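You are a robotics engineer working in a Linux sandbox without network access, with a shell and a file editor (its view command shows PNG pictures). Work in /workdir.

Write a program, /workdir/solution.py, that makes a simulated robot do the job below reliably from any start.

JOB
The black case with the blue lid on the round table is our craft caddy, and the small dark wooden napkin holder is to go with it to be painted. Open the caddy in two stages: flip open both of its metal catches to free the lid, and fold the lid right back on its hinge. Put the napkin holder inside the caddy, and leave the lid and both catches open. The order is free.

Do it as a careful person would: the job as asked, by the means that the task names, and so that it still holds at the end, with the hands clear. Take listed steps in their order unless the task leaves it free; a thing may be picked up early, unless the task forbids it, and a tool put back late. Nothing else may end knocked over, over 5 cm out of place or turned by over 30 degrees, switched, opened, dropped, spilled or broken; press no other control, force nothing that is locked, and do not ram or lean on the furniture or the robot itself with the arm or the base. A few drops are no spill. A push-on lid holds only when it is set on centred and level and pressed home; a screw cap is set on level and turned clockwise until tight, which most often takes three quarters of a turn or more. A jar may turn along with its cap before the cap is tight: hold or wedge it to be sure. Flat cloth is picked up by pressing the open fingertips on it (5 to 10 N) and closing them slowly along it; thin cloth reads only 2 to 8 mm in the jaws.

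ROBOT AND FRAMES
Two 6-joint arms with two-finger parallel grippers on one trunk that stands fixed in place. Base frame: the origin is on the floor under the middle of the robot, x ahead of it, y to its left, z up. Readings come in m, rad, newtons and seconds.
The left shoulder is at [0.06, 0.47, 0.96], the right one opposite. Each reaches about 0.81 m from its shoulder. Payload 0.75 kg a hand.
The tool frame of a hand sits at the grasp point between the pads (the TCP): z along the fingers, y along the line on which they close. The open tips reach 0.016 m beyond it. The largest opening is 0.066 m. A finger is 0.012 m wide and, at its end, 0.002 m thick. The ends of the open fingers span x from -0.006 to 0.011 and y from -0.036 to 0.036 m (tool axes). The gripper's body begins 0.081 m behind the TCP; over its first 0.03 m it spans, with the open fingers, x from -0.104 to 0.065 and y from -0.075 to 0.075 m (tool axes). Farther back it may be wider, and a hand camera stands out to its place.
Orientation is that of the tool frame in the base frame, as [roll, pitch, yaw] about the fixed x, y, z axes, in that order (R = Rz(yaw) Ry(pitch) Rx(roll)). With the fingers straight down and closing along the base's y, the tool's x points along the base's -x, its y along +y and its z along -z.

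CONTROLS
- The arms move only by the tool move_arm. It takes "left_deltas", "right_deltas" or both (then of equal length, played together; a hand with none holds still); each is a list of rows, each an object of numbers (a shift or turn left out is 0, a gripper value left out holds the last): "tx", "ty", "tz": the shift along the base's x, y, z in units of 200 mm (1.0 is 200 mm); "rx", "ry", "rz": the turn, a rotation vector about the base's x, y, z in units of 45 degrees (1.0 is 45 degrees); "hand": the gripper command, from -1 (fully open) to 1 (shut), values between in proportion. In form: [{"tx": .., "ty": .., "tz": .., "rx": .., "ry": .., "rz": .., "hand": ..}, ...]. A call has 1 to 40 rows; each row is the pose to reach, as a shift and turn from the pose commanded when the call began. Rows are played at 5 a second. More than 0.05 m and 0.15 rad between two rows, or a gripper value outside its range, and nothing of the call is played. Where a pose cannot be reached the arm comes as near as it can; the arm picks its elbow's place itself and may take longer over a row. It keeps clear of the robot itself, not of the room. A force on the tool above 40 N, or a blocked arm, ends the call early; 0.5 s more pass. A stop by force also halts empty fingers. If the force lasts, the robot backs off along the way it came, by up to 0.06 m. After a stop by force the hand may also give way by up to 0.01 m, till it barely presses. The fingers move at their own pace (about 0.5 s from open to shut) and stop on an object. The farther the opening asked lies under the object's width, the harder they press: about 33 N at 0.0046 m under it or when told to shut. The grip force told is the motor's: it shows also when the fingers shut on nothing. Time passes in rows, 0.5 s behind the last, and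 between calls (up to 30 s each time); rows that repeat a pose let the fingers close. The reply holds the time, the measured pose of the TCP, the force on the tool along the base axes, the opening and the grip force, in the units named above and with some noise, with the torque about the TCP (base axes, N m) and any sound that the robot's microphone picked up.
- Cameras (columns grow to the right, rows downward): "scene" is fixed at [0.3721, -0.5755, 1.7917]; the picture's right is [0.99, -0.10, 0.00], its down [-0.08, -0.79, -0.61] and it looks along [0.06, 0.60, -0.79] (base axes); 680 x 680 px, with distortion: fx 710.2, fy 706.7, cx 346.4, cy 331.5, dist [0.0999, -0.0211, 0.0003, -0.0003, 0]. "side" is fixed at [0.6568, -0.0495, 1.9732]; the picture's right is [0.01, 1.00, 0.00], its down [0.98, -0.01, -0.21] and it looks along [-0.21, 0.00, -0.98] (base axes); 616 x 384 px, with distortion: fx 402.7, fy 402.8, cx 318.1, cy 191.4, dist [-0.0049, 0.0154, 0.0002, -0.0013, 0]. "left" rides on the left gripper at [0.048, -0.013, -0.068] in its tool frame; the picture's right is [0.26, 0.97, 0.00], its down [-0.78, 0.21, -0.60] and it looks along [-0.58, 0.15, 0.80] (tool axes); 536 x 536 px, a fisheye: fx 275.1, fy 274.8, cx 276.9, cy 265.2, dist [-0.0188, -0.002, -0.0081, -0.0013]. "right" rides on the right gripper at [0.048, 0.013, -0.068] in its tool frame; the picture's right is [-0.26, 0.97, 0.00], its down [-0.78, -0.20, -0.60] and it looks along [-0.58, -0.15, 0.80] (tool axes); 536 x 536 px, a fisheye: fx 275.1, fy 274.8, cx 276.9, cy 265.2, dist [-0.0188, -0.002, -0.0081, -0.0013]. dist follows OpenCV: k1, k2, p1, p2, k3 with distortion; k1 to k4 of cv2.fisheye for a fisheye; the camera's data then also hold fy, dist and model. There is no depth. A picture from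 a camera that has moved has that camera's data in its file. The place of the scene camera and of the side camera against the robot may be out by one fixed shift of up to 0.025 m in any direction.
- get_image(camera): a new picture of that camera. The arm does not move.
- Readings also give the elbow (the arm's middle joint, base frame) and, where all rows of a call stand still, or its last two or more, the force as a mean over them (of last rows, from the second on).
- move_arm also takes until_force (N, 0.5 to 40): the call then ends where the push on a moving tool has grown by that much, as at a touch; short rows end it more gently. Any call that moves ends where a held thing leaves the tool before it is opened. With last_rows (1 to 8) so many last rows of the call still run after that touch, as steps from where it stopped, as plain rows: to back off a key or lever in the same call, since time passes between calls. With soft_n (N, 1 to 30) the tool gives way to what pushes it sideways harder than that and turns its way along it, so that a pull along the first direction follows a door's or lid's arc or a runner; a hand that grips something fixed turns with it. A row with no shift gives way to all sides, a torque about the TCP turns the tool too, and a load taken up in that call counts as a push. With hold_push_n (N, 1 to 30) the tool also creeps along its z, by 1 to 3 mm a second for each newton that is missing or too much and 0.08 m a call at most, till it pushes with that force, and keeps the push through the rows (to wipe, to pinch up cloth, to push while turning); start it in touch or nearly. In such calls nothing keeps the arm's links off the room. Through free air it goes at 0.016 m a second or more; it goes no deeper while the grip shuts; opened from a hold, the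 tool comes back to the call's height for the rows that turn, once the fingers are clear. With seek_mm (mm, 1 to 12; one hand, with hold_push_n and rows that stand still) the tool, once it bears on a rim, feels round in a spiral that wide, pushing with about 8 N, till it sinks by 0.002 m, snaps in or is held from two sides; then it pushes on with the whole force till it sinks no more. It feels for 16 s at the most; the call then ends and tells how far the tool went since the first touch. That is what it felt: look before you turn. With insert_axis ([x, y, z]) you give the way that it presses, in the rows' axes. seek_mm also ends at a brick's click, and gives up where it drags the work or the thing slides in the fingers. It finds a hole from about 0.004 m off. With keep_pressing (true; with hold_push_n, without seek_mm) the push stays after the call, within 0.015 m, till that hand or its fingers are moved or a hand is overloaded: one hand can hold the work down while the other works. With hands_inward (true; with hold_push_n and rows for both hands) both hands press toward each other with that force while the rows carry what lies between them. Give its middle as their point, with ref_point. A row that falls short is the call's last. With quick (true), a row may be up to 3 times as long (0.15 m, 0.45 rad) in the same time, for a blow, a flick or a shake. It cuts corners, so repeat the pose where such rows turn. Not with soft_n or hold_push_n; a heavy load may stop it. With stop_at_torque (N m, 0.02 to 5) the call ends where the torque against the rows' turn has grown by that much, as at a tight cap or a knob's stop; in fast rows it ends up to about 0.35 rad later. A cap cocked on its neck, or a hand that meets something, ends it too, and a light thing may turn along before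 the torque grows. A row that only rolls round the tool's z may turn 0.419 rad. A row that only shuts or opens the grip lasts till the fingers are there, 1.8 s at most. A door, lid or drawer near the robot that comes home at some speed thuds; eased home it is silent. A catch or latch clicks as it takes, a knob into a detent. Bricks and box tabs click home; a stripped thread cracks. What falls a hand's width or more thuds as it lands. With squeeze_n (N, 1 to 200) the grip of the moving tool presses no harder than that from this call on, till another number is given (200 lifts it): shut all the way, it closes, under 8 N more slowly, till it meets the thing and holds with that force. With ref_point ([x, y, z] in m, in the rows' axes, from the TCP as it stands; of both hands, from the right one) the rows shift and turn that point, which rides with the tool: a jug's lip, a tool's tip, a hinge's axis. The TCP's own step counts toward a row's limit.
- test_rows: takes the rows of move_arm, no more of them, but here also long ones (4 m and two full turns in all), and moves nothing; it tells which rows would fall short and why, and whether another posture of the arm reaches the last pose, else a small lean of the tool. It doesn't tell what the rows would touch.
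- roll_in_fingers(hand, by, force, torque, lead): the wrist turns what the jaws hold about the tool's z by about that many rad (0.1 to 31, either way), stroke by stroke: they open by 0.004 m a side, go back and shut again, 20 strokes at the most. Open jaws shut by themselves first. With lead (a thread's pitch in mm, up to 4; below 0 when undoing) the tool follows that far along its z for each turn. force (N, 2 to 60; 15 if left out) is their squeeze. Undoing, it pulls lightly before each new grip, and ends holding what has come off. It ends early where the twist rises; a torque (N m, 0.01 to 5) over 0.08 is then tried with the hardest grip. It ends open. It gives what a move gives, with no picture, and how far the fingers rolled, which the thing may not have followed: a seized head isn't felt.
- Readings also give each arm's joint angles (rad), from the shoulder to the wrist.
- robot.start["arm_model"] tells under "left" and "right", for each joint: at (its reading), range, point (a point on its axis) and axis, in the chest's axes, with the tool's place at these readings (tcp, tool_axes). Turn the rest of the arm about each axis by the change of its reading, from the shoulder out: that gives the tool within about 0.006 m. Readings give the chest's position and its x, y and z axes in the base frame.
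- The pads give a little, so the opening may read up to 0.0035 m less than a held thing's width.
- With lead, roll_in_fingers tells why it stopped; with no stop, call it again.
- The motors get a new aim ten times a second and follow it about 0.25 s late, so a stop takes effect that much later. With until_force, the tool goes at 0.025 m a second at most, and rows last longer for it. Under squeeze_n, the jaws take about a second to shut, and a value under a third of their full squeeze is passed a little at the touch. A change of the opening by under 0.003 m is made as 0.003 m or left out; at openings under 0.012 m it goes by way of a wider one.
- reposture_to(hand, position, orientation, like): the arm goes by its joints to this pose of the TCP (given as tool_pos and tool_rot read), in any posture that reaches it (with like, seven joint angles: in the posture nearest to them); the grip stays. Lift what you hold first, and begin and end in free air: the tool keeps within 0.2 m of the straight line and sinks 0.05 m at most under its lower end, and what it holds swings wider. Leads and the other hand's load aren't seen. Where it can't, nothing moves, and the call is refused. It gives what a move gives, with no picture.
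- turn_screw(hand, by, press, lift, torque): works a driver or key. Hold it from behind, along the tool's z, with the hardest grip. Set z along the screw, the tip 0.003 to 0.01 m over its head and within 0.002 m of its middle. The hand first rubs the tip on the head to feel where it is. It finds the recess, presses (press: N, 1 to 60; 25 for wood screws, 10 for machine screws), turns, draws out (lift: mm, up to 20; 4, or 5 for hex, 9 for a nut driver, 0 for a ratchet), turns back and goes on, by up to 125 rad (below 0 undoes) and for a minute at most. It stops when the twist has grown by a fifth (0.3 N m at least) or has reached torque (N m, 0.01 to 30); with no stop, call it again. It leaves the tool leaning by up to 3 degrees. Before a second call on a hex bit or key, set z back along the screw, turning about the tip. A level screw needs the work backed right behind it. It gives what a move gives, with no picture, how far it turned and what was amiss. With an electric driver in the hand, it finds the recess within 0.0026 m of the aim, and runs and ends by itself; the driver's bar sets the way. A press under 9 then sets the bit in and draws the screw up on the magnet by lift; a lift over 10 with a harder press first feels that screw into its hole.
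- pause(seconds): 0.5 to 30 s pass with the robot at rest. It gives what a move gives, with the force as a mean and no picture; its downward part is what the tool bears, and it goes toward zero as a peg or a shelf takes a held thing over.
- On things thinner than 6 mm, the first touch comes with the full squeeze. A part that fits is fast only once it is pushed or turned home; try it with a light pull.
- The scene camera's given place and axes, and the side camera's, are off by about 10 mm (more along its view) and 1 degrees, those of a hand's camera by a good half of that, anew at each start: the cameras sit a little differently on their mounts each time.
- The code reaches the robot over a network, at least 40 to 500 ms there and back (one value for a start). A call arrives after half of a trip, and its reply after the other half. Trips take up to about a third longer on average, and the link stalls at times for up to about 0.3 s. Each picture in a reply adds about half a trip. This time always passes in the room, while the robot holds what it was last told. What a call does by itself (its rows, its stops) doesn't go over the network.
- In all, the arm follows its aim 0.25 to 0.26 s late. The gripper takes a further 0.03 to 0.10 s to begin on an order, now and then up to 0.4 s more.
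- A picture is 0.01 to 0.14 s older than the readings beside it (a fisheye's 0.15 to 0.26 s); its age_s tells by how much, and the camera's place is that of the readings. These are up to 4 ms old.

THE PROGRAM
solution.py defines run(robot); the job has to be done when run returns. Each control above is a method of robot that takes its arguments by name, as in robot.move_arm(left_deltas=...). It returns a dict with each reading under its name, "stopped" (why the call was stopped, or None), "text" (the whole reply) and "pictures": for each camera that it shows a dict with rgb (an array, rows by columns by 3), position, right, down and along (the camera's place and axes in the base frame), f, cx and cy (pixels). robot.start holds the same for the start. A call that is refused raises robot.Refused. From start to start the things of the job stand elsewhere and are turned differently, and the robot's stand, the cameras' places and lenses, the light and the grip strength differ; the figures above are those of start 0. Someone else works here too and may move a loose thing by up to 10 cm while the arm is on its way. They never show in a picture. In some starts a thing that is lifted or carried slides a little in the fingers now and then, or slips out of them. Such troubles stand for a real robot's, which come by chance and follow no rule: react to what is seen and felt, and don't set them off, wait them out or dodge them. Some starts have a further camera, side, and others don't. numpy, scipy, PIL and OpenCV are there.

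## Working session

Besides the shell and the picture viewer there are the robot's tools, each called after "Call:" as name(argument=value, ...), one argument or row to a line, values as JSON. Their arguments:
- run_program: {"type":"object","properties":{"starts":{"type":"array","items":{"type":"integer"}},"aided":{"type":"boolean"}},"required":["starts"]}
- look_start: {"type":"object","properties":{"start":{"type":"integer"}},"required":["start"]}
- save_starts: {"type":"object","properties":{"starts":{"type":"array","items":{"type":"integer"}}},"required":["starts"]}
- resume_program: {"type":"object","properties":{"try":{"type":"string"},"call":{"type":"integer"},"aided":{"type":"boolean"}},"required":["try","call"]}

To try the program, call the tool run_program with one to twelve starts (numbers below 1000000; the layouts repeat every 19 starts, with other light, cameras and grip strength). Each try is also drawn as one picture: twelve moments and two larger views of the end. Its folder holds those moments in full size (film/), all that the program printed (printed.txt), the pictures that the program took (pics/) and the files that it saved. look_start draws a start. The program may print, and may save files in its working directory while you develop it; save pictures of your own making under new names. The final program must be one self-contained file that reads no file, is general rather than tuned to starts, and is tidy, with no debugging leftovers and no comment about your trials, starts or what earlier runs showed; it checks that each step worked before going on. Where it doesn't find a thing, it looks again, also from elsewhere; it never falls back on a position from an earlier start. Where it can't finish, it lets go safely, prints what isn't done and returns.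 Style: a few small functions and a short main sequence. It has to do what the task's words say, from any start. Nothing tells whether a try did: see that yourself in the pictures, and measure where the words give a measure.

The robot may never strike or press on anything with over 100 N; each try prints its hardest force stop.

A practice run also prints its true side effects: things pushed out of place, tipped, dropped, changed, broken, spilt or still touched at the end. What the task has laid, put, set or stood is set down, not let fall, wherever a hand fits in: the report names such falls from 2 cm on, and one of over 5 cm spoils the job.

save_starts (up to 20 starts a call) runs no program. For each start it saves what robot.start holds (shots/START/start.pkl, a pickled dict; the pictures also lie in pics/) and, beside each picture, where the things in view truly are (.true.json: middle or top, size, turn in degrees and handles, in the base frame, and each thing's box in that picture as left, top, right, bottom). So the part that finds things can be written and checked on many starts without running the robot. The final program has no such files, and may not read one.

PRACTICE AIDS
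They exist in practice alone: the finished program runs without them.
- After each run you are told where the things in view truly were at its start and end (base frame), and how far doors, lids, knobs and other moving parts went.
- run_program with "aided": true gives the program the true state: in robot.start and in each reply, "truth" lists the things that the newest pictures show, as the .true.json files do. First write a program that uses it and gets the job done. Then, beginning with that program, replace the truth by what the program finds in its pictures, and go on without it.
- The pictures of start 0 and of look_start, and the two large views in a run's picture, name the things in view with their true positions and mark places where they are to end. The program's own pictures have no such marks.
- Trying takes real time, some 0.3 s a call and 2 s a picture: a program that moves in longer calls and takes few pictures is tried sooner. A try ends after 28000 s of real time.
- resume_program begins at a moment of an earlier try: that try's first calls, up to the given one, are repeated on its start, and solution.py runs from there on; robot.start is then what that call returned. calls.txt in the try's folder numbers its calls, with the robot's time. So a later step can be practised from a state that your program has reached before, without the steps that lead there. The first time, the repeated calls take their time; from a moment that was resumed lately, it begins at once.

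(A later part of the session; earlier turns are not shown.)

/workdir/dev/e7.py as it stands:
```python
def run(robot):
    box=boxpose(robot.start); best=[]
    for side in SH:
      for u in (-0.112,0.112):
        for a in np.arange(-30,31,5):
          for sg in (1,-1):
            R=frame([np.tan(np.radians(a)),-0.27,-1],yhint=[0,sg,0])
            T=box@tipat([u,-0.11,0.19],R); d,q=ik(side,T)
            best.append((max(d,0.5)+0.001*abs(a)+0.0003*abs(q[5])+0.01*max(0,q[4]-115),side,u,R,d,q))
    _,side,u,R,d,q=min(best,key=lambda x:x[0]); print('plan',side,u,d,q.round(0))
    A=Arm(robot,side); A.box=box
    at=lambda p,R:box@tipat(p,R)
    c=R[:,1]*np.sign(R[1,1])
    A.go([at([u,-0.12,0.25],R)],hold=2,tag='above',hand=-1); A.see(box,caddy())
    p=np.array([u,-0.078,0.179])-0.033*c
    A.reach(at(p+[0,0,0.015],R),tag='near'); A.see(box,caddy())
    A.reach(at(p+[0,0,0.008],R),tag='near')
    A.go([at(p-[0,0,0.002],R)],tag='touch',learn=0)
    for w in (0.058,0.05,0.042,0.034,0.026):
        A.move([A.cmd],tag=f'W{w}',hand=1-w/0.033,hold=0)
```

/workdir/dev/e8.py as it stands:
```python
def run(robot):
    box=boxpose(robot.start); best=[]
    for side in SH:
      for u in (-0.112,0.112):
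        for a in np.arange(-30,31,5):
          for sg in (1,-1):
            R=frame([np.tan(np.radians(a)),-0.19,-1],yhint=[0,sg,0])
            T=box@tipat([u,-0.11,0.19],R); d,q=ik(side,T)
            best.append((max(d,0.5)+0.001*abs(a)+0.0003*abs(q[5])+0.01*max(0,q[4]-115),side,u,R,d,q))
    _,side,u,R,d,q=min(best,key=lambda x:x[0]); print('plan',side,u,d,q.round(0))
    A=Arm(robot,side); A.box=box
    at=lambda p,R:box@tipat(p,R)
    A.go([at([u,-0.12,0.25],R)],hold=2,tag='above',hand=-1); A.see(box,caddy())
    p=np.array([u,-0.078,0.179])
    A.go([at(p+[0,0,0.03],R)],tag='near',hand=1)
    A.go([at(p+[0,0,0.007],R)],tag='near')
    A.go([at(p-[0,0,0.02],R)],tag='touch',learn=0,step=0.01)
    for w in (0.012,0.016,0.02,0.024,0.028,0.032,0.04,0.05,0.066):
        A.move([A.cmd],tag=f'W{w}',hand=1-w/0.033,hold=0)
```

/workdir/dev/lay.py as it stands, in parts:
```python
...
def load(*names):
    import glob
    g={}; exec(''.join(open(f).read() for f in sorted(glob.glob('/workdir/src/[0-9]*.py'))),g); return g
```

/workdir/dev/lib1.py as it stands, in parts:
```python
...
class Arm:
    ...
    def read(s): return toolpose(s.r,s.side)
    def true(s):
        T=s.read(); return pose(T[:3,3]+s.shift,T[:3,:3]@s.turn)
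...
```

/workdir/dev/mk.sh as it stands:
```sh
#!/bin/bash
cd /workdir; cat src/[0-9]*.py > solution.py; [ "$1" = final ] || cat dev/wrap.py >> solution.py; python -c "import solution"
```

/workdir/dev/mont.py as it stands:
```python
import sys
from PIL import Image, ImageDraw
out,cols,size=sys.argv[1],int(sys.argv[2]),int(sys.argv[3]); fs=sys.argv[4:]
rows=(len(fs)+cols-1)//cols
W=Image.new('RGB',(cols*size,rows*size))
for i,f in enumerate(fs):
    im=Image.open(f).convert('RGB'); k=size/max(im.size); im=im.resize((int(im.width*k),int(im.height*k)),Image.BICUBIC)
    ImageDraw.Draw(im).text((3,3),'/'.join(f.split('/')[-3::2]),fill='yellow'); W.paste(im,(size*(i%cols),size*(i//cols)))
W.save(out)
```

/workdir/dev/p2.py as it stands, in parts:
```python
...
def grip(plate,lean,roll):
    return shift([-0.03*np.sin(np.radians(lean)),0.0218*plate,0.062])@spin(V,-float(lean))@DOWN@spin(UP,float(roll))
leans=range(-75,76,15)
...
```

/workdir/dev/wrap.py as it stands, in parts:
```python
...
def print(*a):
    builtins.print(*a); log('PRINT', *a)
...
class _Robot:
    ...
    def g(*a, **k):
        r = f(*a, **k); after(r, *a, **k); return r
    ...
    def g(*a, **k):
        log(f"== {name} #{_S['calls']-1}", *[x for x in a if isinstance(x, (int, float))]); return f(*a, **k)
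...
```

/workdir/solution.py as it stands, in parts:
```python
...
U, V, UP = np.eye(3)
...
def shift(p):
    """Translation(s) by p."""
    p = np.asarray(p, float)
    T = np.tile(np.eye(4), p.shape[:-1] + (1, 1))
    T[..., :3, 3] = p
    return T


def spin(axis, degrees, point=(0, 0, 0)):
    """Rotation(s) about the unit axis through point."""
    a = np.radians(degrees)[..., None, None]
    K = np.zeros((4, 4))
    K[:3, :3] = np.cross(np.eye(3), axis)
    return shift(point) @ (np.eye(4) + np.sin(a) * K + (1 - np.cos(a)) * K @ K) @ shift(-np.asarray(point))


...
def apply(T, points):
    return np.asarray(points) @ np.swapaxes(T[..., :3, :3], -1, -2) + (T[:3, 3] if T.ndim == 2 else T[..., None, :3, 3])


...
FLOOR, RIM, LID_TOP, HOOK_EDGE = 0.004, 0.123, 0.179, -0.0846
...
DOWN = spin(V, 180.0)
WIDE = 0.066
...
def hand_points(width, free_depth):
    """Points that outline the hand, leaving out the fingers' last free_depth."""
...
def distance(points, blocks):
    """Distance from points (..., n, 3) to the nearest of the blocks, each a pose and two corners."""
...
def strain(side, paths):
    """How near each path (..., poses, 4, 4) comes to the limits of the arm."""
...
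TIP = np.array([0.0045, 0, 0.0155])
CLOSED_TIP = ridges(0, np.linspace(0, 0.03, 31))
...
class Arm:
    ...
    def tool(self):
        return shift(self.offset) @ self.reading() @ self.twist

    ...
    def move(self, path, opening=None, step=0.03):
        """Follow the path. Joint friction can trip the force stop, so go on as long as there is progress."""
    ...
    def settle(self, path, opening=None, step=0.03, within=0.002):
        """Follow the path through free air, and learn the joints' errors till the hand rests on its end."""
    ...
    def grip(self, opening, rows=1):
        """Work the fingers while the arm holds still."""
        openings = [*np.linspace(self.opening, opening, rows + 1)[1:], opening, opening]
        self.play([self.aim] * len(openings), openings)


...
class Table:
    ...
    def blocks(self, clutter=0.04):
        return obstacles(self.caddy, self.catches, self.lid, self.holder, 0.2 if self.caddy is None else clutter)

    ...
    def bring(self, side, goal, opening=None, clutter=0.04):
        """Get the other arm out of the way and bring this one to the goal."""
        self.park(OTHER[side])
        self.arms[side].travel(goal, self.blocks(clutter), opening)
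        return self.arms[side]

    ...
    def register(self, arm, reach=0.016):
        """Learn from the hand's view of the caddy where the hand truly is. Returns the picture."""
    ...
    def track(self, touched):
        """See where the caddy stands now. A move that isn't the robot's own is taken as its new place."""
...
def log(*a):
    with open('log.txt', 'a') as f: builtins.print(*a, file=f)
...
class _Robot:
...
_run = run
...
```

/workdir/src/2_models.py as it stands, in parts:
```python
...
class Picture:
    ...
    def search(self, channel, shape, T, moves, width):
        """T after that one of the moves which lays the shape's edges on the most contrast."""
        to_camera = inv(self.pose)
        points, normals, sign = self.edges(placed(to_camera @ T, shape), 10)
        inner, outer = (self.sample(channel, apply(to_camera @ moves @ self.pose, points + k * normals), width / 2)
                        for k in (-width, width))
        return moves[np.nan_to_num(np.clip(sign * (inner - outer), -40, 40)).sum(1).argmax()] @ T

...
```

Call:
run_program(
  starts=[2,3,9],
  aided=true,
)

```text
start 2: the program ran to its end; ended at 42 s after 25 calls; force stops 0; side effects: tool box lid is still touched; picture: runs/017_start2/film.png
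truly, at the start (base frame, m): left catch of the tool box middle [0.562, 0.134, 0.987], turned to -0.0 degrees (shut 0.0, open 95.0); right catch of the tool box middle [0.352, 0.055, 0.987], turned to -0.0 degrees (shut 0.0, open 95.0); tool box lid middle [0.496, -0.009, 0.997], turned to -0.0 degrees (shut 0.0, open 105.0); napkin holder middle [0.516, 0.269, 0.867], turned -104.0 degrees; tool box middle [0.496, -0.01, 0.891], turned -159.0 degrees; blue reel of thread middle [0.5, -0.378, 0.85], turned 90.0 degrees
truly, at the end (base frame, m): left catch of the tool box middle [0.561, 0.134, 0.987], turned to 0.0 degrees (shut 0.0, open 95.0); right catch of the tool box middle [0.352, 0.055, 0.987], turned to -0.0 degrees (shut 0.0, open 95.0); tool box lid middle [0.496, -0.009, 0.997], turned to -0.0 degrees (shut 0.0, open 105.0); napkin holder middle [0.516, 0.269, 0.867], turned -104.0 degrees; tool box middle [0.496, -0.01, 0.891], turned -159.0 degrees
truly, parts that move: left catch of the tool box turns from 0 (shut) to 95 (open) degrees: -0 at the start, -0 to -0 on the way, 0 at the end; right catch of the tool box turns from 0 (shut) to 95 (open) degrees: -0 at the start, -0 to -0 on the way, -0 at the end; tool box lid turns from 0 (shut) to 105 (open) degrees: -0 at the start, -0 to -0 on the way, -0 at the end

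start 3: the program ran to its end; ended at 53 s after 34 calls; force stops 0; side effects: tool box was pushed out of place; tool box lid is still touched; picture: runs/017_start3/film.png
truly, at the start (base frame, m): left catch of the tool box middle [0.504, -0.229, 0.987], turned to -0.0 degrees (shut 0.0, open 95.0); right catch of the tool box middle [0.723, -0.277, 0.987], turned to -0.0 degrees (shut 0.0, open 95.0); tool box lid middle [0.637, -0.145, 0.997], turned to -0.0 degrees (shut 0.0, open 105.0); napkin holder middle [0.549, 0.182, 0.867], turned -88.0 degrees; tool box middle [0.637, -0.144, 0.891], turned -12.0 degrees
truly, at the end (base frame, m): left catch of the tool box middle [0.452, -0.268, 0.987], turned to -0.0 degrees (shut 0.0, open 95.0); right catch of the tool box middle [0.672, -0.309, 0.987], turned to 0.0 degrees (shut 0.0, open 95.0); tool box lid middle [0.582, -0.18, 0.997], turned to -0.0 degrees (shut 0.0, open 105.0); napkin holder middle [0.549, 0.182, 0.867], turned -88.0 degrees; tool box middle [0.583, -0.179, 0.891], turned -11.0 degrees; blue reel of thread middle [0.672, -0.45, 0.85], turned 90.0 degrees
truly, parts that move: left catch of the tool box turns from 0 (shut) to 95 (open) degrees: -0 at the start, -0 to -0 on the way, -0 at the end; right catch of the tool box turns from 0 (shut) to 95 (open) degrees: -0 at the start, -0 to -0 on the way, 0 at the end; tool box lid turns from 0 (shut) to 105 (open) degrees: -0 at the start, -0 to -0 on the way, -0 at the end

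start 9: the program ran to its end; ended at 52 s after 31 calls; force stops 0; side effects: tool box was pushed out of place; tool box lid is still touched; picture: runs/017_start9/film.png
truly, at the start (base frame, m): left catch of the tool box middle [0.641, -0.207, 0.987], turned to 0.0 degrees (shut 0.0, open 95.0); right catch of the tool box middle [0.424, -0.151, 0.987], turned to 0.0 degrees (shut 0.0, open 95.0); tool box lid middle [0.505, -0.286, 0.997], turned to -0.0 degrees (shut 0.0, open 105.0); napkin holder middle [0.528, 0.26, 0.867], turned -69.0 degrees; tool box middle [0.505, -0.287, 0.891], turned 166.0 degrees; blue reel of thread middle [0.546, -0.5, 0.85], turned 90.0 degrees; table window left curtain middle [0.603, 0.716, 1.288], slid to 0.0 (shut 0.0, open 0.2)
truly, at the end (base frame, m): left catch of the tool box middle [0.586, -0.234, 0.987], turned to -0.0 degrees (shut 0.0, open 95.0); right catch of the tool box middle [0.368, -0.182, 0.987], turned to -0.0 degrees (shut 0.0, open 95.0); tool box lid middle [0.451, -0.316, 0.997], turned to -0.0 degrees (shut 0.0, open 105.0); napkin holder middle [0.528, 0.26, 0.867], turned -69.0 degrees; tool box middle [0.451, -0.317, 0.891], turned 167.0 degrees; blue reel of thread middle [0.546, -0.5, 0.85], turned 90.0 degrees; table window left curtain middle [0.603, 0.716, 1.288], slid to 0.0 (shut 0.0, open 0.2)
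truly, parts that move: left catch of the tool box turns from 0 (shut) to 95 (open) degrees: 0 at the start, 0 to 0 on the way, -0 at the end; right catch of the tool box turns from 0 (shut) to 95 (open) degrees: 0 at the start, 0 to 0 on the way, -0 at the end; tool box lid turns from 0 (shut) to 105 (open) degrees: -0 at the start, -0 to -0 on the way, -0 at the end; table window left curtain slides from 0 (shut) to 200 (open) mm: 0 at the start, 0 to 0 on the way, 0 at the end
```

```bash
cd /workdir && for s in 2 3 9; do grep -E "snap|planned|plan a" runs/017_start$s/log.txt | sed -E 's/ +/ /g'; done; python - <<'E'
import glob,cv2,numpy as np
rows=[]
for s in (2,3,9):
    fs=sorted(glob.glob(f'/workdir/runs/017_start{s}/ov*.png'))[:5]
    rows.append(np.hstack([cv2.resize(cv2.imread(f)[130:330,170:370],None,fx=2,fy=2,interpolation=cv2.INTER_CUBIC) for f in fs]))
im=np.vstack(rows); im=(255*(im/255.)**0.7).astype(np.uint8)
cv2.imwrite('/workdir/view/g.png',im)
E
```

```text
 plan a catch left cost 5.0 z [-0.67 0.23 -0.71] d0.565
planned [-113.5 -71.4 182.9] [-0.56 0.47 0.68 0.49 0.85 -0.19 -0.67 0.23 -0.71]
 snap near m0.84 tip by camera [-113.7 -70.7 197.2] by reading [-114.6 -70.3 197. ] y axis [ 0.487 0.853 -0.189] TRUE -0 -0 -0 to
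 snap press m0.84 tip by camera [-115.5 -69.5 182.8] by reading [-117.3 -69.6 183. ] y axis [ 0.498 0.849 -0.176] TRUE -0 -0 -0 to
 snap w13 m0.87 tip by camera [-116.1 -70.3 184. ] by reading [-117.6 -70.4 184.3] y axis [ 0.496 0.851 -0.174] TRUE -0 -0 -0 to
 snap w20 m0.85 tip by camera [-116. -70.3 184.6] by reading [-117.3 -70.3 184.8] y axis [ 0.495 0.852 -0.169] TRUE -0 -0 -0 to
 snap w30 m0.83 tip by camera [-113.8 -67.4 185.4] by reading [-115.3 -67.6 185.7] y axis [ 0.5 0.85 -0.164] TRUE 0 -0 -0 too
 snap w45 m0.84 tip by camera [-115.2 -69. 186.6] by reading [-116.5 -69.4 187.2] y axis [ 0.496 0.853 -0.164] TRUE 0 -0 -0 too
 plan a catch right cost 3.9 z [ 0.7 0.11 -0.71] d0.563
planned [115.2 -73.6 182.7] [-0.63 -0.37 -0.68 -0.34 0.92 -0.19 0.7 0.11 -0.71]
 snap near m0.70 tip by camera [111.4 -72.9 197.7] by reading [113.6 -72.8 195.8] y axis [-0.325 0.925 -0.196] TRUE -0 -0 -0 to
 snap press m0.64 tip by camera [118.8 -74. 183.6] by reading [119.8 -74.2 183.4] y axis [-0.319 0.931 -0.178] TRUE -0 -0 -0 to
 snap w13 m0.63 tip by camera [118.1 -73.2 184.5] by reading [118.8 -74. 184.7] y axis [-0.327 0.927 -0.183] TRUE -0 0 -0 too
 snap w20 m0.65 tip by camera [118.3 -70.7 184.4] by reading [117.7 -71.6 185.2] y axis [-0.333 0.924 -0.19 ] TRUE -0 0 -0 too
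 snap w30 m0.73 tip by camera [116.4 -66.6 185.1] by reading [115.8 -68. 186.1] y axis [-0.336 0.925 -0.176] TRUE -0 0 -0 too
 snap w45 m0.80 tip by camera [111.7 -73.8 190.7] by reading [118.3 -74.7 187.5] y axis [-0.325 0.929 -0.179] TRUE -0 0 -0 too
 plan a catch right cost 0.9 z [-0.53 -0.16 -0.83] d0.533
planned [-120.4 -76.8 182. ] [-0.85 0.1 0.52 -0. 0.98 -0.19 -0.53 -0.16 -0.83]
 snap near m0.73 tip by camera [-113.1 -78.2 196.8] by reading [-118.8 -76. 194.6] y axis [-0.021 0.981 -0.191] TRUE 0 -0 -0 too
 snap press m0.62 tip by camera [-116.4 -80.5 190.7] by reading [-123.2 -77. 190.1] y axis [-0.037 0.974 -0.224] TRUE -0 -0 -0 to
 snap w13 m0.73 tip by camera [-116.6 -75.8 191.3] by reading [-124.4 -75.1 189.3] y axis [-0.042 0.969 -0.244] TRUE -0 -0 -0 to
 snap w20 m0.76 tip by camera [-112.8 -73. 192.8] by reading [-125.2 -73.4 188.4] y axis [-0.032 0.972 -0.232] TRUE -0 -0 -0 to
 snap w30 m0.75 tip by camera [-113. -73.2 192.5] by reading [-125.4 -73.5 187.9] y axis [-0.047 0.974 -0.223] TRUE -0 -0 -0 to
 snap w45 m0.74 tip by camera [-113.4 -79.4 193.1] by reading [-124.8 -78.3 189.2] y axis [-0.064 0.972 -0.225] TRUE -0 -0 -0 to
```

View /workdir/view/g.png

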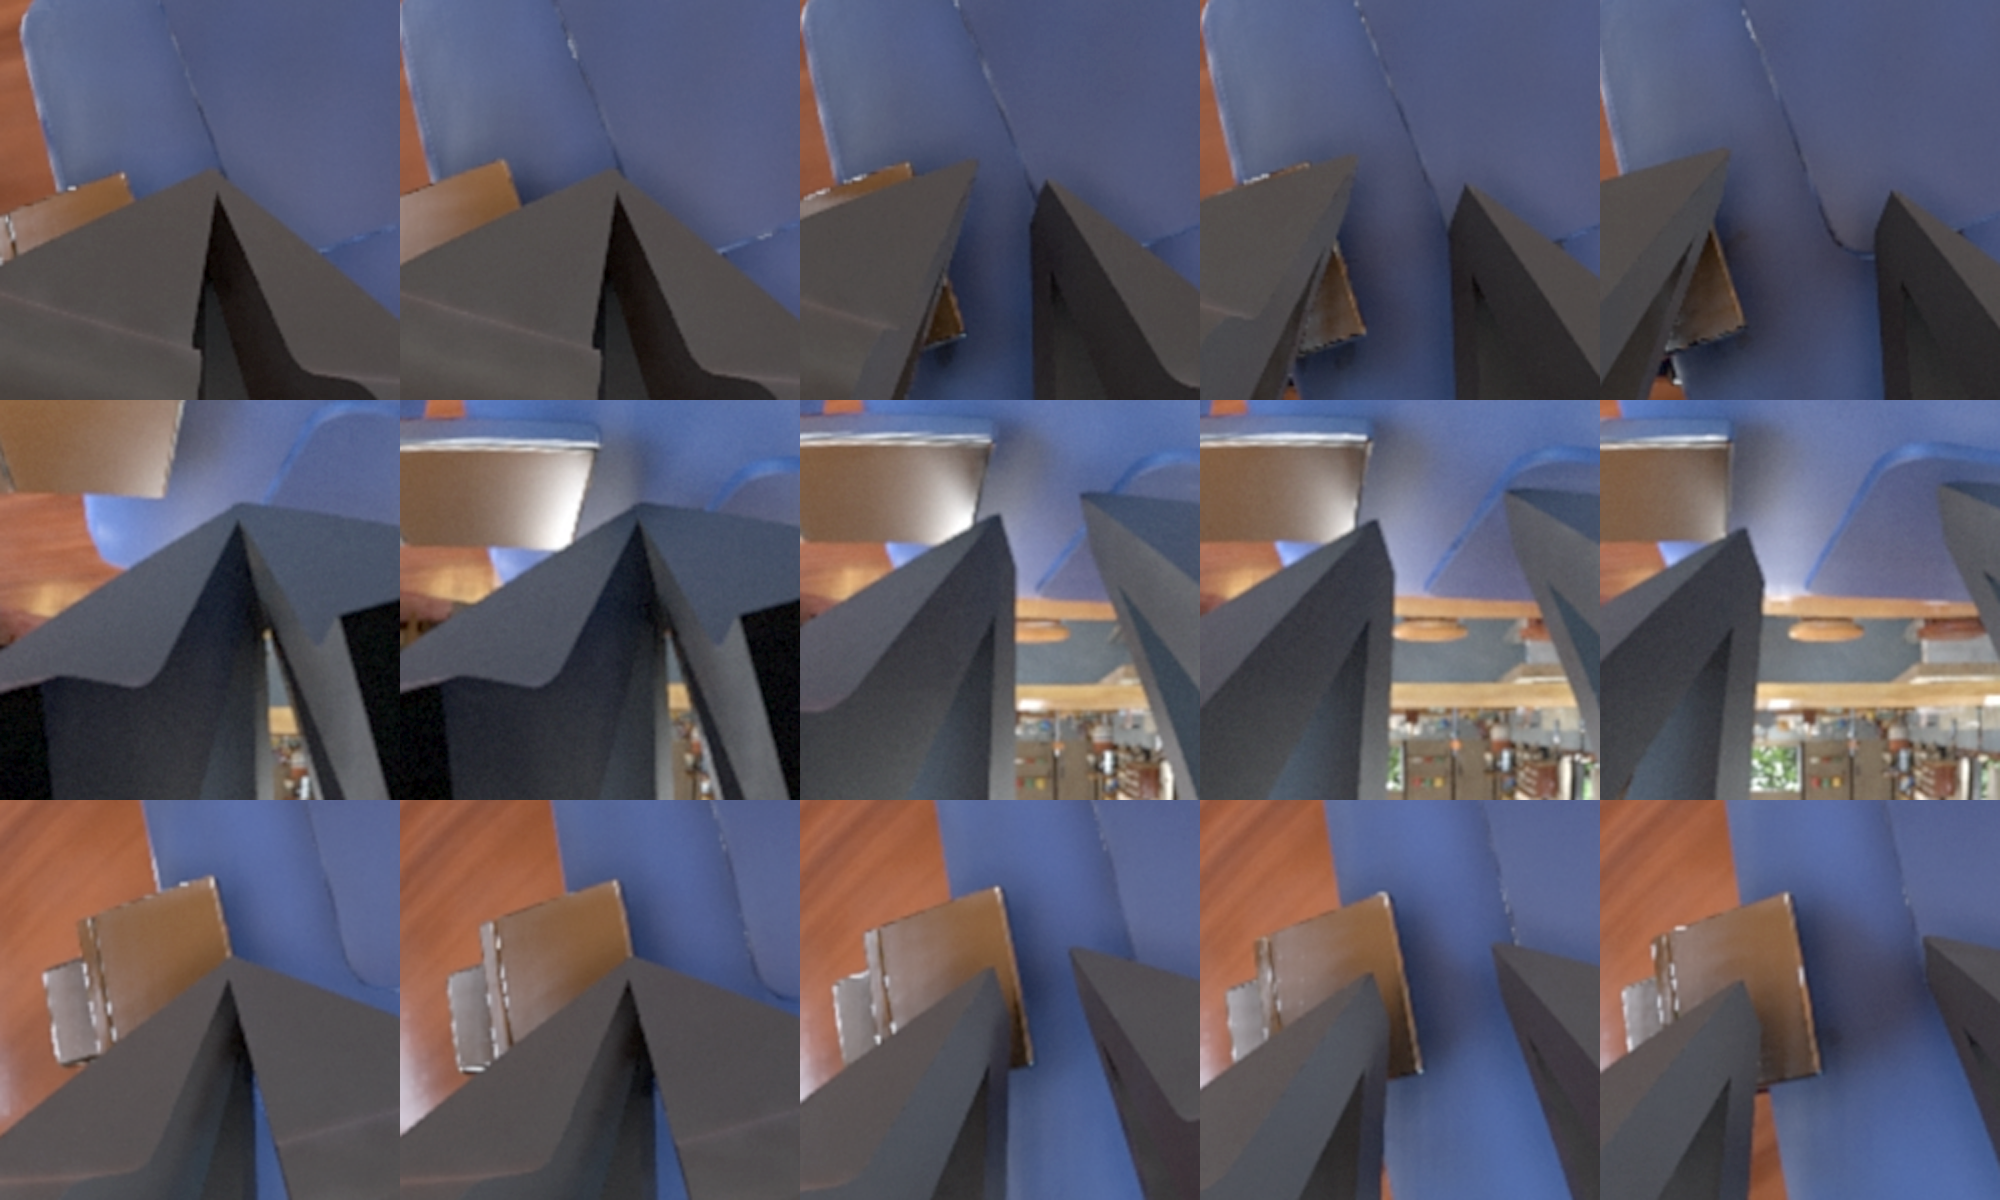

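```bash
cd /workdir && for s in 3 2; do sed -n '/planned/,$p' runs/017_start$s/log.txt | grep -E "^ +\.[lr]|~err" | sed -E 's/ +/ /g' | tail -9; done; python - <<'E'
import json,glob
d=json.load(open(sorted(glob.glob('/workdir/shots/3/**/*scene.true.json',recursive=True)+glob.glob('/workdir/pics/*scene.true.json'))[0]))
for x in (d if isinstance(d,list) else d.get('things',d)): print(x)
E
python dev/mont.py view/g.png 2 900 runs/017_start3/ov0*_press.png runs/017_start9/ov0*_near.png
```

```text
 ~err [-1 3 0] [ 0.2 0.1 0.1 -0.2 -0.4 0.5]
 .r #23 n2 tip[114 -73 196] F[-23 -10 -7] w0.0 d0.570 
 ~err [-1 1 0] [ 0.4 -0.1 0.4 -0.1 -0.8 0.5]
 .r #25 n5 tip[120 -74 183] F[ 9 4 16] w0.0 d0.560 
 ~err [ 4 -1 20] [ 0.5 -0.2 0.6 -0.1 -0.7 0.4]
 .r #27 n4 tip[119 -74 185] F[ 5 2 16] w12.2 d0.560 
 .r #29 n4 tip[118 -72 185] F[ 0 1 14] w19.2 d0.560 
 .r #31 n4 tip[116 -68 186] F[ 2 4 15] w29.2 d0.560 
 .r #33 n4 tip[118 -75 187] F[-8 -4 12] w44.2 d0.560 
 ~err [2 0 2] [ 0. 1. -2.4 -0.9 2.1 0.8]
 .l #14 n2 tip[-115 -70 197] F[-16 17 -6] w0.0 d0.572 
 ~err [ 1 -1 1] [ 0.1 1.2 -2.5 -0.9 2.3 1. ]
 .l #16 n5 tip[-117 -70 183] F[ 13 -14 20] w0.0 d0.558 
 ~err [ 4 0 19] [ 0.2 1.5 -2.5 -1.2 2.4 1.2]
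 .l #18 n4 tip[-118 -70 184] F[ 11 -10 18] w12.2 d0.558 
 .l #20 n4 tip[-117 -70 185] F[ 12 -11 18] w19.2 d0.558 
 .l #22 n4 tip[-115 -68 186] F[ 8 -8 16] w28.9 d0.558 
 .l #24 n4 tip[-117 -69 187] F[-2 2 13] w45.0 d0.558 
{'name': 'left catch of the tool box', 'centre': [0.504, -0.229, 0.987], 'handles': [[0.501, -0.242, 1.003]], 'moves': 'turns', 'axis': [0.98, -0.21, 0.0], 'pivot': [0.504, -0.23, 0.934], 'now': -0.0, 'shut_open': [0.0, 95.0], 'box': [305, 382, 342, 434]}
{'name': 'right catch of the tool box', 'centre': [0.723, -0.277, 0.987], 'handles': [[0.72, -0.289, 1.003]], 'moves': 'turns', 'axis': [0.98, -0.21, 0.0], 'pivot': [0.723, -0.277, 0.934], 'now': -0.0, 'shut_open': [0.0, 95.0], 'box': [404, 502, 448, 556]}
{'name': 'tool box lid', 'centre': [0.637, -0.145, 0.997], 'handles': [[0.614, -0.249, 0.96]], 'moves': 'turns', 'axis': [-0.98, 0.21, 0.0], 'pivot': [0.659, -0.04, 0.954], 'now': -0.0, 'shut_open': [0.0, 105.0], 'box': [295, 299, 582, 589]}
{'name': 'napkin holder', 'centre': [0.549, 0.182, 0.867], 'size': [0.1, 0.05, 0.075], 'yaw': -88.0, 'tilt': 0, 'foot_top_z': [0.83, 0.905], 'box': [457, 266, 517, 336]}
{'name': 'tool box', 'centre': [0.637, -0.144, 0.891], 'size': [0.4, 0.208, 0.123], 'yaw': -12.0, 'tilt': 0, 'foot_top_z': [0.83, 0.953], 'box': [296, 379, 570, 600]}
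```

View /workdir/view/g.png

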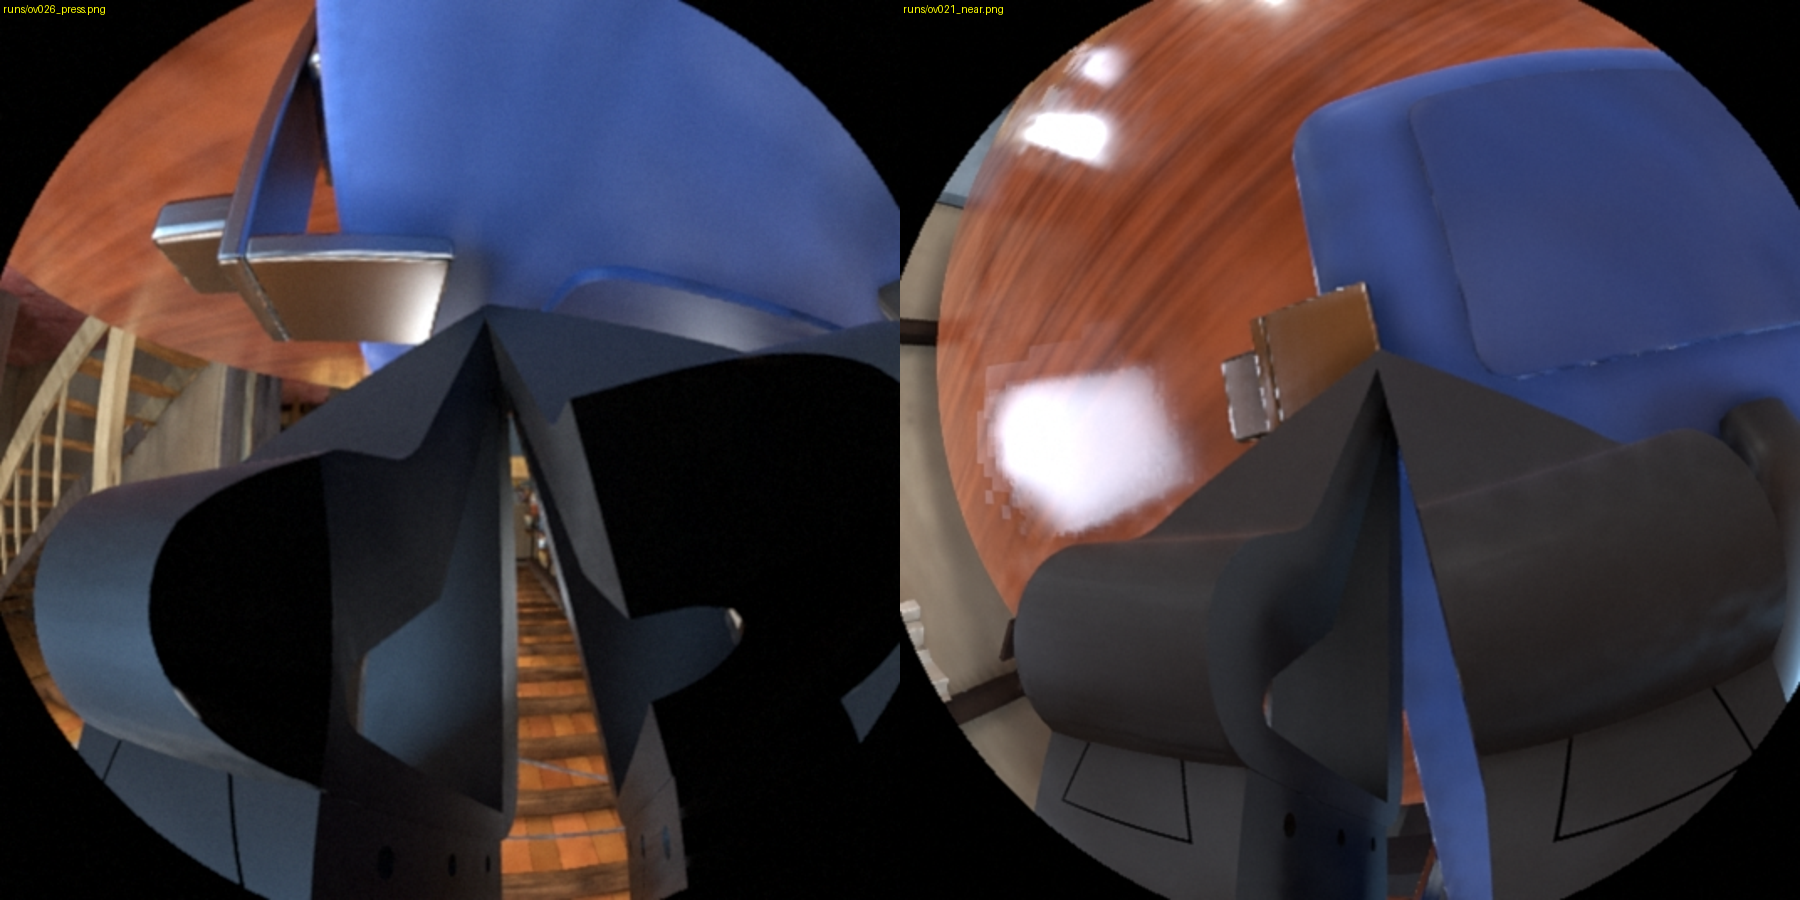

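```bash
cd /workdir && for f in runs/01[3-6]_start*/log.txt; do python - $f <<'E'
import sys,re
L=open(sys.argv[1]).read().split('\n')
for i,l in enumerate(L):
    if l.startswith('== release'):
        blk=[]
        for m in L[i+1:]:
            if m.startswith('=='): break
            blk.append(m)
        plan=[m for m in blk if 'plan a' in m]
        mv=[m for m in blk if re.match(r' +\.[lr]',m)]
        k=[j for j,m in enumerate(mv) if ' n9 ' in m and ' w5' in m]
        c=[m for m in blk if 'catches' in m]
        if k and plan and c:
            g=lambda m:re.sub(r' +',' ',re.search(r'tip(.*?) w',m).group(1))
            print(sys.argv[1][5:16],re.sub(r' +',' ',plan[0].split('z')[1][:20]),g(mv[k[0]-1]),'->',g(mv[k[0]]),c[0].split('TRUE')[1][:8])
E
done; ls runs/010_start0 runs/011_start4; grep -n "def \|tilt\|lean" dev/e7.py dev/e8.py | head -30
```

```text
013_start0/  [ 0.66 -0.03 -0.75] [118 -77 182] F[ 6 7 22] -> [123 -83 187] F[ 5 2 25]  -0 25 -
014_start0/  [ 0.66 -0.03 -0.75] [118 -76 182] F[ 5 7 22] -> [123 -82 187] F[ 2 -1 21]  -0 24 -
014_start0/  [ 0.21 -0.19 -0.96] [-104 -76 181] F[ 5 8 26] -> [-101 -81 186] F[-5 -7 19]  29 95 -
014_start12  [-0.41 -0.17 -0.9 ] [106 -77 181] F[ 7 0 24] -> [100 -87 186] F[-4 -1 20]  95 26 -
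015_start0/  [ 0.66 -0.03 -0.75] [119 -77 182] F[ 4 7 20] -> [124 -85 187] F[-10 -8 14]  -0 24 -
015_start0/  [ 0.21 -0.19 -0.96] [-104 -76 182] F[ 4 7 29] -> [-100 -80 186] F[-6 -7 22]  29 95 -
016_start14  [ 0.66 -0.26 -0.71] [126 -75 183] F[ 15 -17 11] -> [128 -73 189] F[ 14 -15 13]  -0 0 -0
016_start14  [ 0.66 -0.26 -0.71] [124 -74 183] F[ 15 -14 13] -> [125 -74 189] F[-6 7 -1]  -0 -0 -
016_start14  [ 0.66 -0.26 -0.71] [127 -77 183] F[ 15 -18 15] -> [130 -76 189] F[ 10 -10 8]  -0 -0 -
016_start14  [ 0.61 -0.37 -0.71] [123 -80 183] F[ 14 -14 16] -> [125 -80 189] F[ 13 -12 8]  -0 -0 -
016_start18  [-0.71 -0.01 -0.71] [-119 -75 182] F[23 19 13] -> [-121 -73 187] F[8 7 7]  0 -0 -0
016_start18  [-0.71 -0.01 -0.71] [-117 -72 182] F[22 17 14] -> [-118 -70 187] F[16 14 10]  0 -0 -0
016_start18  [-0.71 -0.01 -0.71] [-119 -70 182] F[20 18 15] -> [-121 -68 188] F[-4 -5 -1]  0 -0 -0
016_start18  [-0.71 -0.01 -0.71] [-118 -73 182] F[20 18 16] -> [-120 -72 188] F[-3 -2 -1]  0 -0 -0
016_start18  [-0.71 -0.01 -0.71] [-118 -73 182] F[22 19 12] -> [-119 -71 188] F[6 5 3]  0 -0 -0
016_start18  [-0.71 -0.01 -0.71] [-118 -72 182] F[21 17 16] -> [-120 -69 188] F[3 0 3]  0 -0 -0
016_start2/  [-0.67 0.23 -0.71] [-118 -71 183] F[ 14 -15 18] -> [-118 -72 188] F[-8 8 10]  -0 -0 -
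016_start2/  [-0.67 0.23 -0.71] [-115 -70 183] F[ 12 -12 19] -> [-114 -69 188] F[ 7 -8 19]  0 -0 -0
016_start2/  [-0.67 0.23 -0.71] [-118 -68 184] F[ 12 -13 25] -> [-116 -66 188] F[ 7 -8 22]  -0 -0 -
016_start2/  [-0.67 0.23 -0.71] [-119 -72 184] F[ 12 -12 22] -> [-116 -70 188] F[ 7 -8 20]  -0 -0 -
016_start2/  [-0.67 0.23 -0.71] [-116 -69 184] F[ 11 -13 20] -> [-116 -68 188] F[ 7 -6 17]  0 -0 -0
016_start2/  [-0.67 0.23 -0.71] [-118 -68 183] F[ 12 -14 23] -> [-117 -67 188] F[ 4 -5 21]  -0 -0 -
016_start3/  [ 0.7 0.11 -0.71] [118 -73 183] F[18 8 21] -> [116 -71 188] F[13 6 20]  -0 -0 -
016_start3/  [ 0.7 0.11 -0.71] [116 -73 184] F[-3 -1 14] -> [115 -72 188] F[-9 -4 12]  -0 -0 -
016_start3/  [ 0.7 0.11 -0.71] [117 -69 184] F[12 4 23] -> [115 -64 188] F[ 6 4 23]  -0 -0 -
016_start3/  [ 0.7 0.11 -0.71] [119 -70 183] F[18 8 25] -> [118 -68 188] F[-4 -2 18]  -0 -0 -
016_start3/  [ 0.7 0.11 -0.71] [118 -71 184] F[19 10 27] -> [117 -70 188] F[12 6 27]  -0 -0 -
016_start3/  [ 0.7 0.11 -0.71] [118 -68 183] F[18 8 25] -> [118 -68 188] F[ 8 5 24]  -0 -0 -
016_start7/  [-0.64 -0.15 -0.75] [-120 -76 185] F[18 8 16] -> [-119 -83 191] F[-3 1 6]  -0 -0 -
016_start7/  [-0.64 -0.15 -0.75] [-121 -73 185] F[15 5 18] -> [-119 -86 191] F[ 8 8 15]  20 -0 -
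016_start9/  [-0.53 -0.16 -0.83] [-125 -75 185] F[ 3 2 24] -> [-121 -87 190] F[-3 4 15]  29 -0 -
runs/010_start0:
calls.txt
film
film.png
log.txt
pics
printed.txt
solution.py

runs/011_start4:
calls.txt
film
film.png
log.txt
pics
printed.txt
solution.py
dev/e7.py:1:def run(robot):
dev/e8.py:1:def run(robot):
```

```bash
cd /workdir && cat > dev/x2.py <<'E'

def open_catches(table, attempt):
    side = 'right'
    for roll in (0, 180):
      for tilt in (11, 4):
        for lean in (24, 32, 38, 44, 50):
            R = spin(U, -float(tilt)) @ spin(V, -float(lean)) @ DOWN @ spin(UP, float(roll))
            P = apply(R, CLOSED_TIP); x, y, low = P[P[:, 2].argmin()]
            on = table.caddy @ shift([-0.165 - x, -0.05 - y, LID_TOP - low]) @ R
            near = shift(0.02 * UP) @ on
            gap = distance(apply(on, hand_points(0.03, 0.03)), table.blocks()).min()
            if strain(side, on[None]) > 99: log('skip', roll, tilt, lean); continue
            arm = table.bring(side, shift(0.05 * UP) @ on, WIDE if lean == 24 else 0)
            if lean == 24: table.register(arm)
            arm.settle([near], 0, within=0.004)
            arm.move([shift(-0.02 * UP) @ on], step=0.01)
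            a = apply(inv(table.caddy) @ arm.tool(), TIP); f = arm.reply[side + '_ft_force'][2]
            arm.grip(0.03, rows=4)
            b = apply(inv(table.caddy) @ arm.tool(), TIP)
            log('RES', roll, tilt, lean, f'gap {1000*gap:.0f} z {1000*(a[2]-apply(inv(table.caddy) @ on, TIP)[2]):.1f} fz {f:.0f}', 1000 * (b - a))
            arm.move([shift(0.04 * UP) @ on])
        table.track(touched=True)
    raise SystemExit
def run(robot):
    try: _run(_Robot(robot))
    except SystemExit: pass
E
sed -i 's/-float(lean)/float(lean)/; s/-0.165 - x/-0.15 - x/' dev/x2.py; sed -i 's/spin(V, float(lean))/spin(V, -float(lean))/' dev/x2.py; dev/mk.sh; cat dev/x2.py >> solution.py
```

```text
(no output)
```

Call:
run_program(
  starts=[6],
  aided=true,
)

```text
start 6: the program ran to its end; ended at 75 s after 44 calls; force stops 0; side effects: none; picture: runs/018_start6/film.png
truly, at the start (base frame, m): left catch of the tool box middle [0.491, -0.206, 0.987], turned to -0.0 degrees (shut 0.0, open 95.0); right catch of the tool box middle [0.66, -0.353, 0.987], turned to -0.0 degrees (shut 0.0, open 95.0); tool box lid middle [0.648, -0.196, 0.997], turned to -0.0 degrees (shut 0.0, open 105.0); napkin holder middle [0.544, 0.286, 0.867], turned 60.0 degrees; tool box middle [0.649, -0.195, 0.891], turned -41.0 degrees; blue reel of thread middle [0.55, -0.484, 0.85], turned 90.0 degrees
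truly, at the end (base frame, m): left catch of the tool box middle [0.493, -0.204, 0.987], turned to -0.0 degrees (shut 0.0, open 95.0); right catch of the tool box middle [0.661, -0.352, 0.987], turned to -0.0 degrees (shut 0.0, open 95.0); tool box lid middle [0.65, -0.195, 0.997], turned to -0.0 degrees (shut 0.0, open 105.0); napkin holder middle [0.544, 0.286, 0.867], turned 60.0 degrees; tool box middle [0.651, -0.194, 0.891], turned -41.0 degrees; blue reel of thread middle [0.55, -0.484, 0.85], turned 90.0 degrees
truly, parts that move: left catch of the tool box turns from 0 (shut) to 95 (open) degrees: -0 at the start, -0 to -0 on the way, -0 at the end; right catch of the tool box turns from 0 (shut) to 95 (open) degrees: -0 at the start, -0 to -0 on the way, -0 at the end; tool box lid turns from 0 (shut) to 105 (open) degrees: -0 at the start, -0 to -0 on the way, -0 at the end
```

```bash
cd /workdir && grep -E "RES|skip|PRINT|track" runs/018_start6/log.txt | cut -c1-100
```

```text
skip 0 11 24
skip 0 11 32
skip 0 11 38
skip 0 11 44
skip 0 11 50
  track m0.72 (0.648,-0.198,-41) away 0 TRUE -0 -0 -0 too[0.649, -0.195, 0.891]-41.0/0 nap[0.544, 0.
skip 0 4 24
skip 0 4 32
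skip 0 4 38
RES 0 4 44 gap 15 z -14.0 fz 17 [3.4 0.4 0.4]
RES 0 4 50 gap 12 z -15.2 fz 10 [-0.3 -1.2  1.1]
  track m0.80 (0.650,-0.197,-41) away 2 TRUE -0 -0 -0 too[0.651, -0.194, 0.891]-41.0/0 nap[0.544, 0.
skip 180 11 24
skip 180 11 32
skip 180 11 38
skip 180 11 44
skip 180 11 50
  track m0.81 (0.650,-0.197,-41) away 2 TRUE -0 -0 -0 too[0.651, -0.194, 0.891]-41.0/0 nap[0.544, 0.
skip 180 4 24
skip 180 4 32
skip 180 4 38
RES 180 4 44 gap 13 z -3.2 fz 6 [-0.  -1.2 -0.9]
RES 180 4 50 gap 10 z -15.1 fz 4 [ 0.2 -0.5  0.3]
  track m0.82 (0.650,-0.197,-41) away 2 TRUE -0 -0 -0 too[0.651, -0.194, 0.891]-41.0/0 nap[0.544, 0.
```

```bash
cd /workdir && sed -i 's/spin(V, -float(lean))/spin(V, float(lean))/; s/-0.15 - x/0.14 - x/; s/(24, 32, 38, 44, 50)/(0, 24, 32, 38, 44, 50)/; s/lean == 24/lean == 0/g; s/shift(-0.02 \* UP)/shift(-0.015 * UP)/; s/-0.05 - y/-0.04 - y/' dev/x2.py; dev/mk.sh; cat dev/x2.py >> solution.py
```

```text
(no output)
```

Call:
run_program(
  starts=[7],
  aided=true,
)

```text
start 7: the program ran to its end; ended at 256 s after 143 calls; force stops 0; side effects: tool box was pushed out of place; picture: runs/019_start7/film.png
truly, at the start (base frame, m): left catch of the tool box middle [0.711, -0.17, 0.987], turned to -0.0 degrees (shut 0.0, open 95.0); right catch of the tool box middle [0.49, -0.208, 0.987], turned to -0.0 degrees (shut 0.0, open 95.0); tool box lid middle [0.619, -0.298, 0.997], turned to -0.0 degrees (shut 0.0, open 105.0); napkin holder middle [0.569, 0.132, 0.867], turned -155.0 degrees; tool box middle [0.619, -0.299, 0.891], turned -170.0 degrees; table window left curtain middle [0.603, 0.616, 1.288], slid to 0.0 (shut 0.0, open 0.2)
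truly, at the end (base frame, m): left catch of the tool box middle [0.731, -0.191, 0.987], turned to -0.0 degrees (shut 0.0, open 95.0); right catch of the tool box middle [0.52, -0.267, 0.987], turned to -0.0 degrees (shut 0.0, open 95.0); tool box lid middle [0.663, -0.333, 0.997], turned to -0.0 degrees (shut 0.0, open 105.0); napkin holder middle [0.569, 0.132, 0.867], turned -155.0 degrees; tool box middle [0.663, -0.334, 0.891], turned -160.0 degrees; table window left curtain middle [0.603, 0.616, 1.288], slid to 0.0 (shut 0.0, open 0.2); blue reel of thread middle [0.621, -0.6, 0.85], turned 90.0 degrees
truly, parts that move: left catch of the tool box turns from 0 (shut) to 95 (open) degrees: -0 at the start, -0 to -0 on the way, -0 at the end; right catch of the tool box turns from 0 (shut) to 95 (open) degrees: -0 at the start, -0 to -0 on the way, -0 at the end; tool box lid turns from 0 (shut) to 105 (open) degrees: -0 at the start, -0 to -0 on the way, -0 at the end; table window left curtain slides from 0 (shut) to 200 (open) mm: 0 at the start, 0 to 0 on the way, 0 at the end
```

```bash
cd /workdir && grep -E "RES|skip|PRINT|track" runs/019_start7/log.txt | cut -c1-100
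```

```text
skip 0 11 0
skip 0 11 24
RES 0 11 32 gap 15 z 5.7 fz 25 [  1.1 -11.4   3.5]
RES 0 11 38 gap 12 z 5.4 fz 20 [-1.6  0.3  3.1]
RES 0 11 44 gap 9 z 4.3 fz 20 [-1.6 -1.5  3.6]
RES 0 11 50 gap 6 z 4.7 fz 18 [-1.3 -1.3  3.5]
  track m0.85 (0.627,-0.299,-171) away 5 TRUE -0 -0 -0 too[0.624, -0.299, 0.891]-170.0/0 nap[0.569, 
skip 0 4 0
RES 0 4 24 gap 21 z 7.1 fz 25 [  0.6 -10.9   2. ]
RES 0 4 32 gap 18 z 6.1 fz 24 [-0.  -8.1  2.1]
RES 0 4 38 gap 16 z 5.5 fz 24 [ 0.8 -9.   1.8]
RES 0 4 44 gap 13 z 5.3 fz 21 [-0.8 -0.8  1.9]
RES 0 4 50 gap 10 z 6.8 fz 20 [ 0.2 -2.5  1.5]
  track m0.82 (0.637,-0.312,-168) away 20 TRUE -0 -0 -0 too[0.634, -0.311, 0.891]-167.0/0 nap[0.569,
RES 180 11 0 gap 24 z 5.9 fz 33 [  0.1 -13.3   3.2]
RES 180 11 24 gap 19 z 1.7 fz 26 [-0.3 -9.4  3.2]
RES 180 11 32 gap 16 z 0.4 fz 22 [-0.7 -8.9  3. ]
RES 180 11 38 gap 14 z -0.4 fz 21 [-0.1 -7.1  2.6]
RES 180 11 44 gap 12 z -0.9 fz 16 [-1.2 -0.4  2.3]
RES 180 11 50 gap 9 z -2.0 fz 16 [-1.   0.7  2.6]
  track m0.79 (0.649,-0.323,-165) away 36 TRUE -0 -0 -0 too[0.647, -0.322, 0.891]-164.0/0 nap[0.569,
RES 180 4 0 gap 28 z 4.8 fz 16 [ 0.6 -8.4  1.2]
RES 180 4 24 gap 23 z 0.8 fz 25 [-0.3 -9.9  1.2]
RES 180 4 32 gap 20 z -0.4 fz 24 [-1.1 -6.3  1.2]
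RES 180 4 38 gap 18 z -1.4 fz 22 [ 0.  -7.9  0.9]
RES 180 4 44 gap 15 z -1.8 fz 16 [-0.4  2.3  0.5]
RES 180 4 50 gap 12 z -2.8 fz 15 [-0.2  0.5  0.5]
  track m0.82 (0.665,-0.335,-161) away 56 TRUE -0 -0 -0 too[0.663, -0.334, 0.891]-160.0/0 nap[0.569,
```

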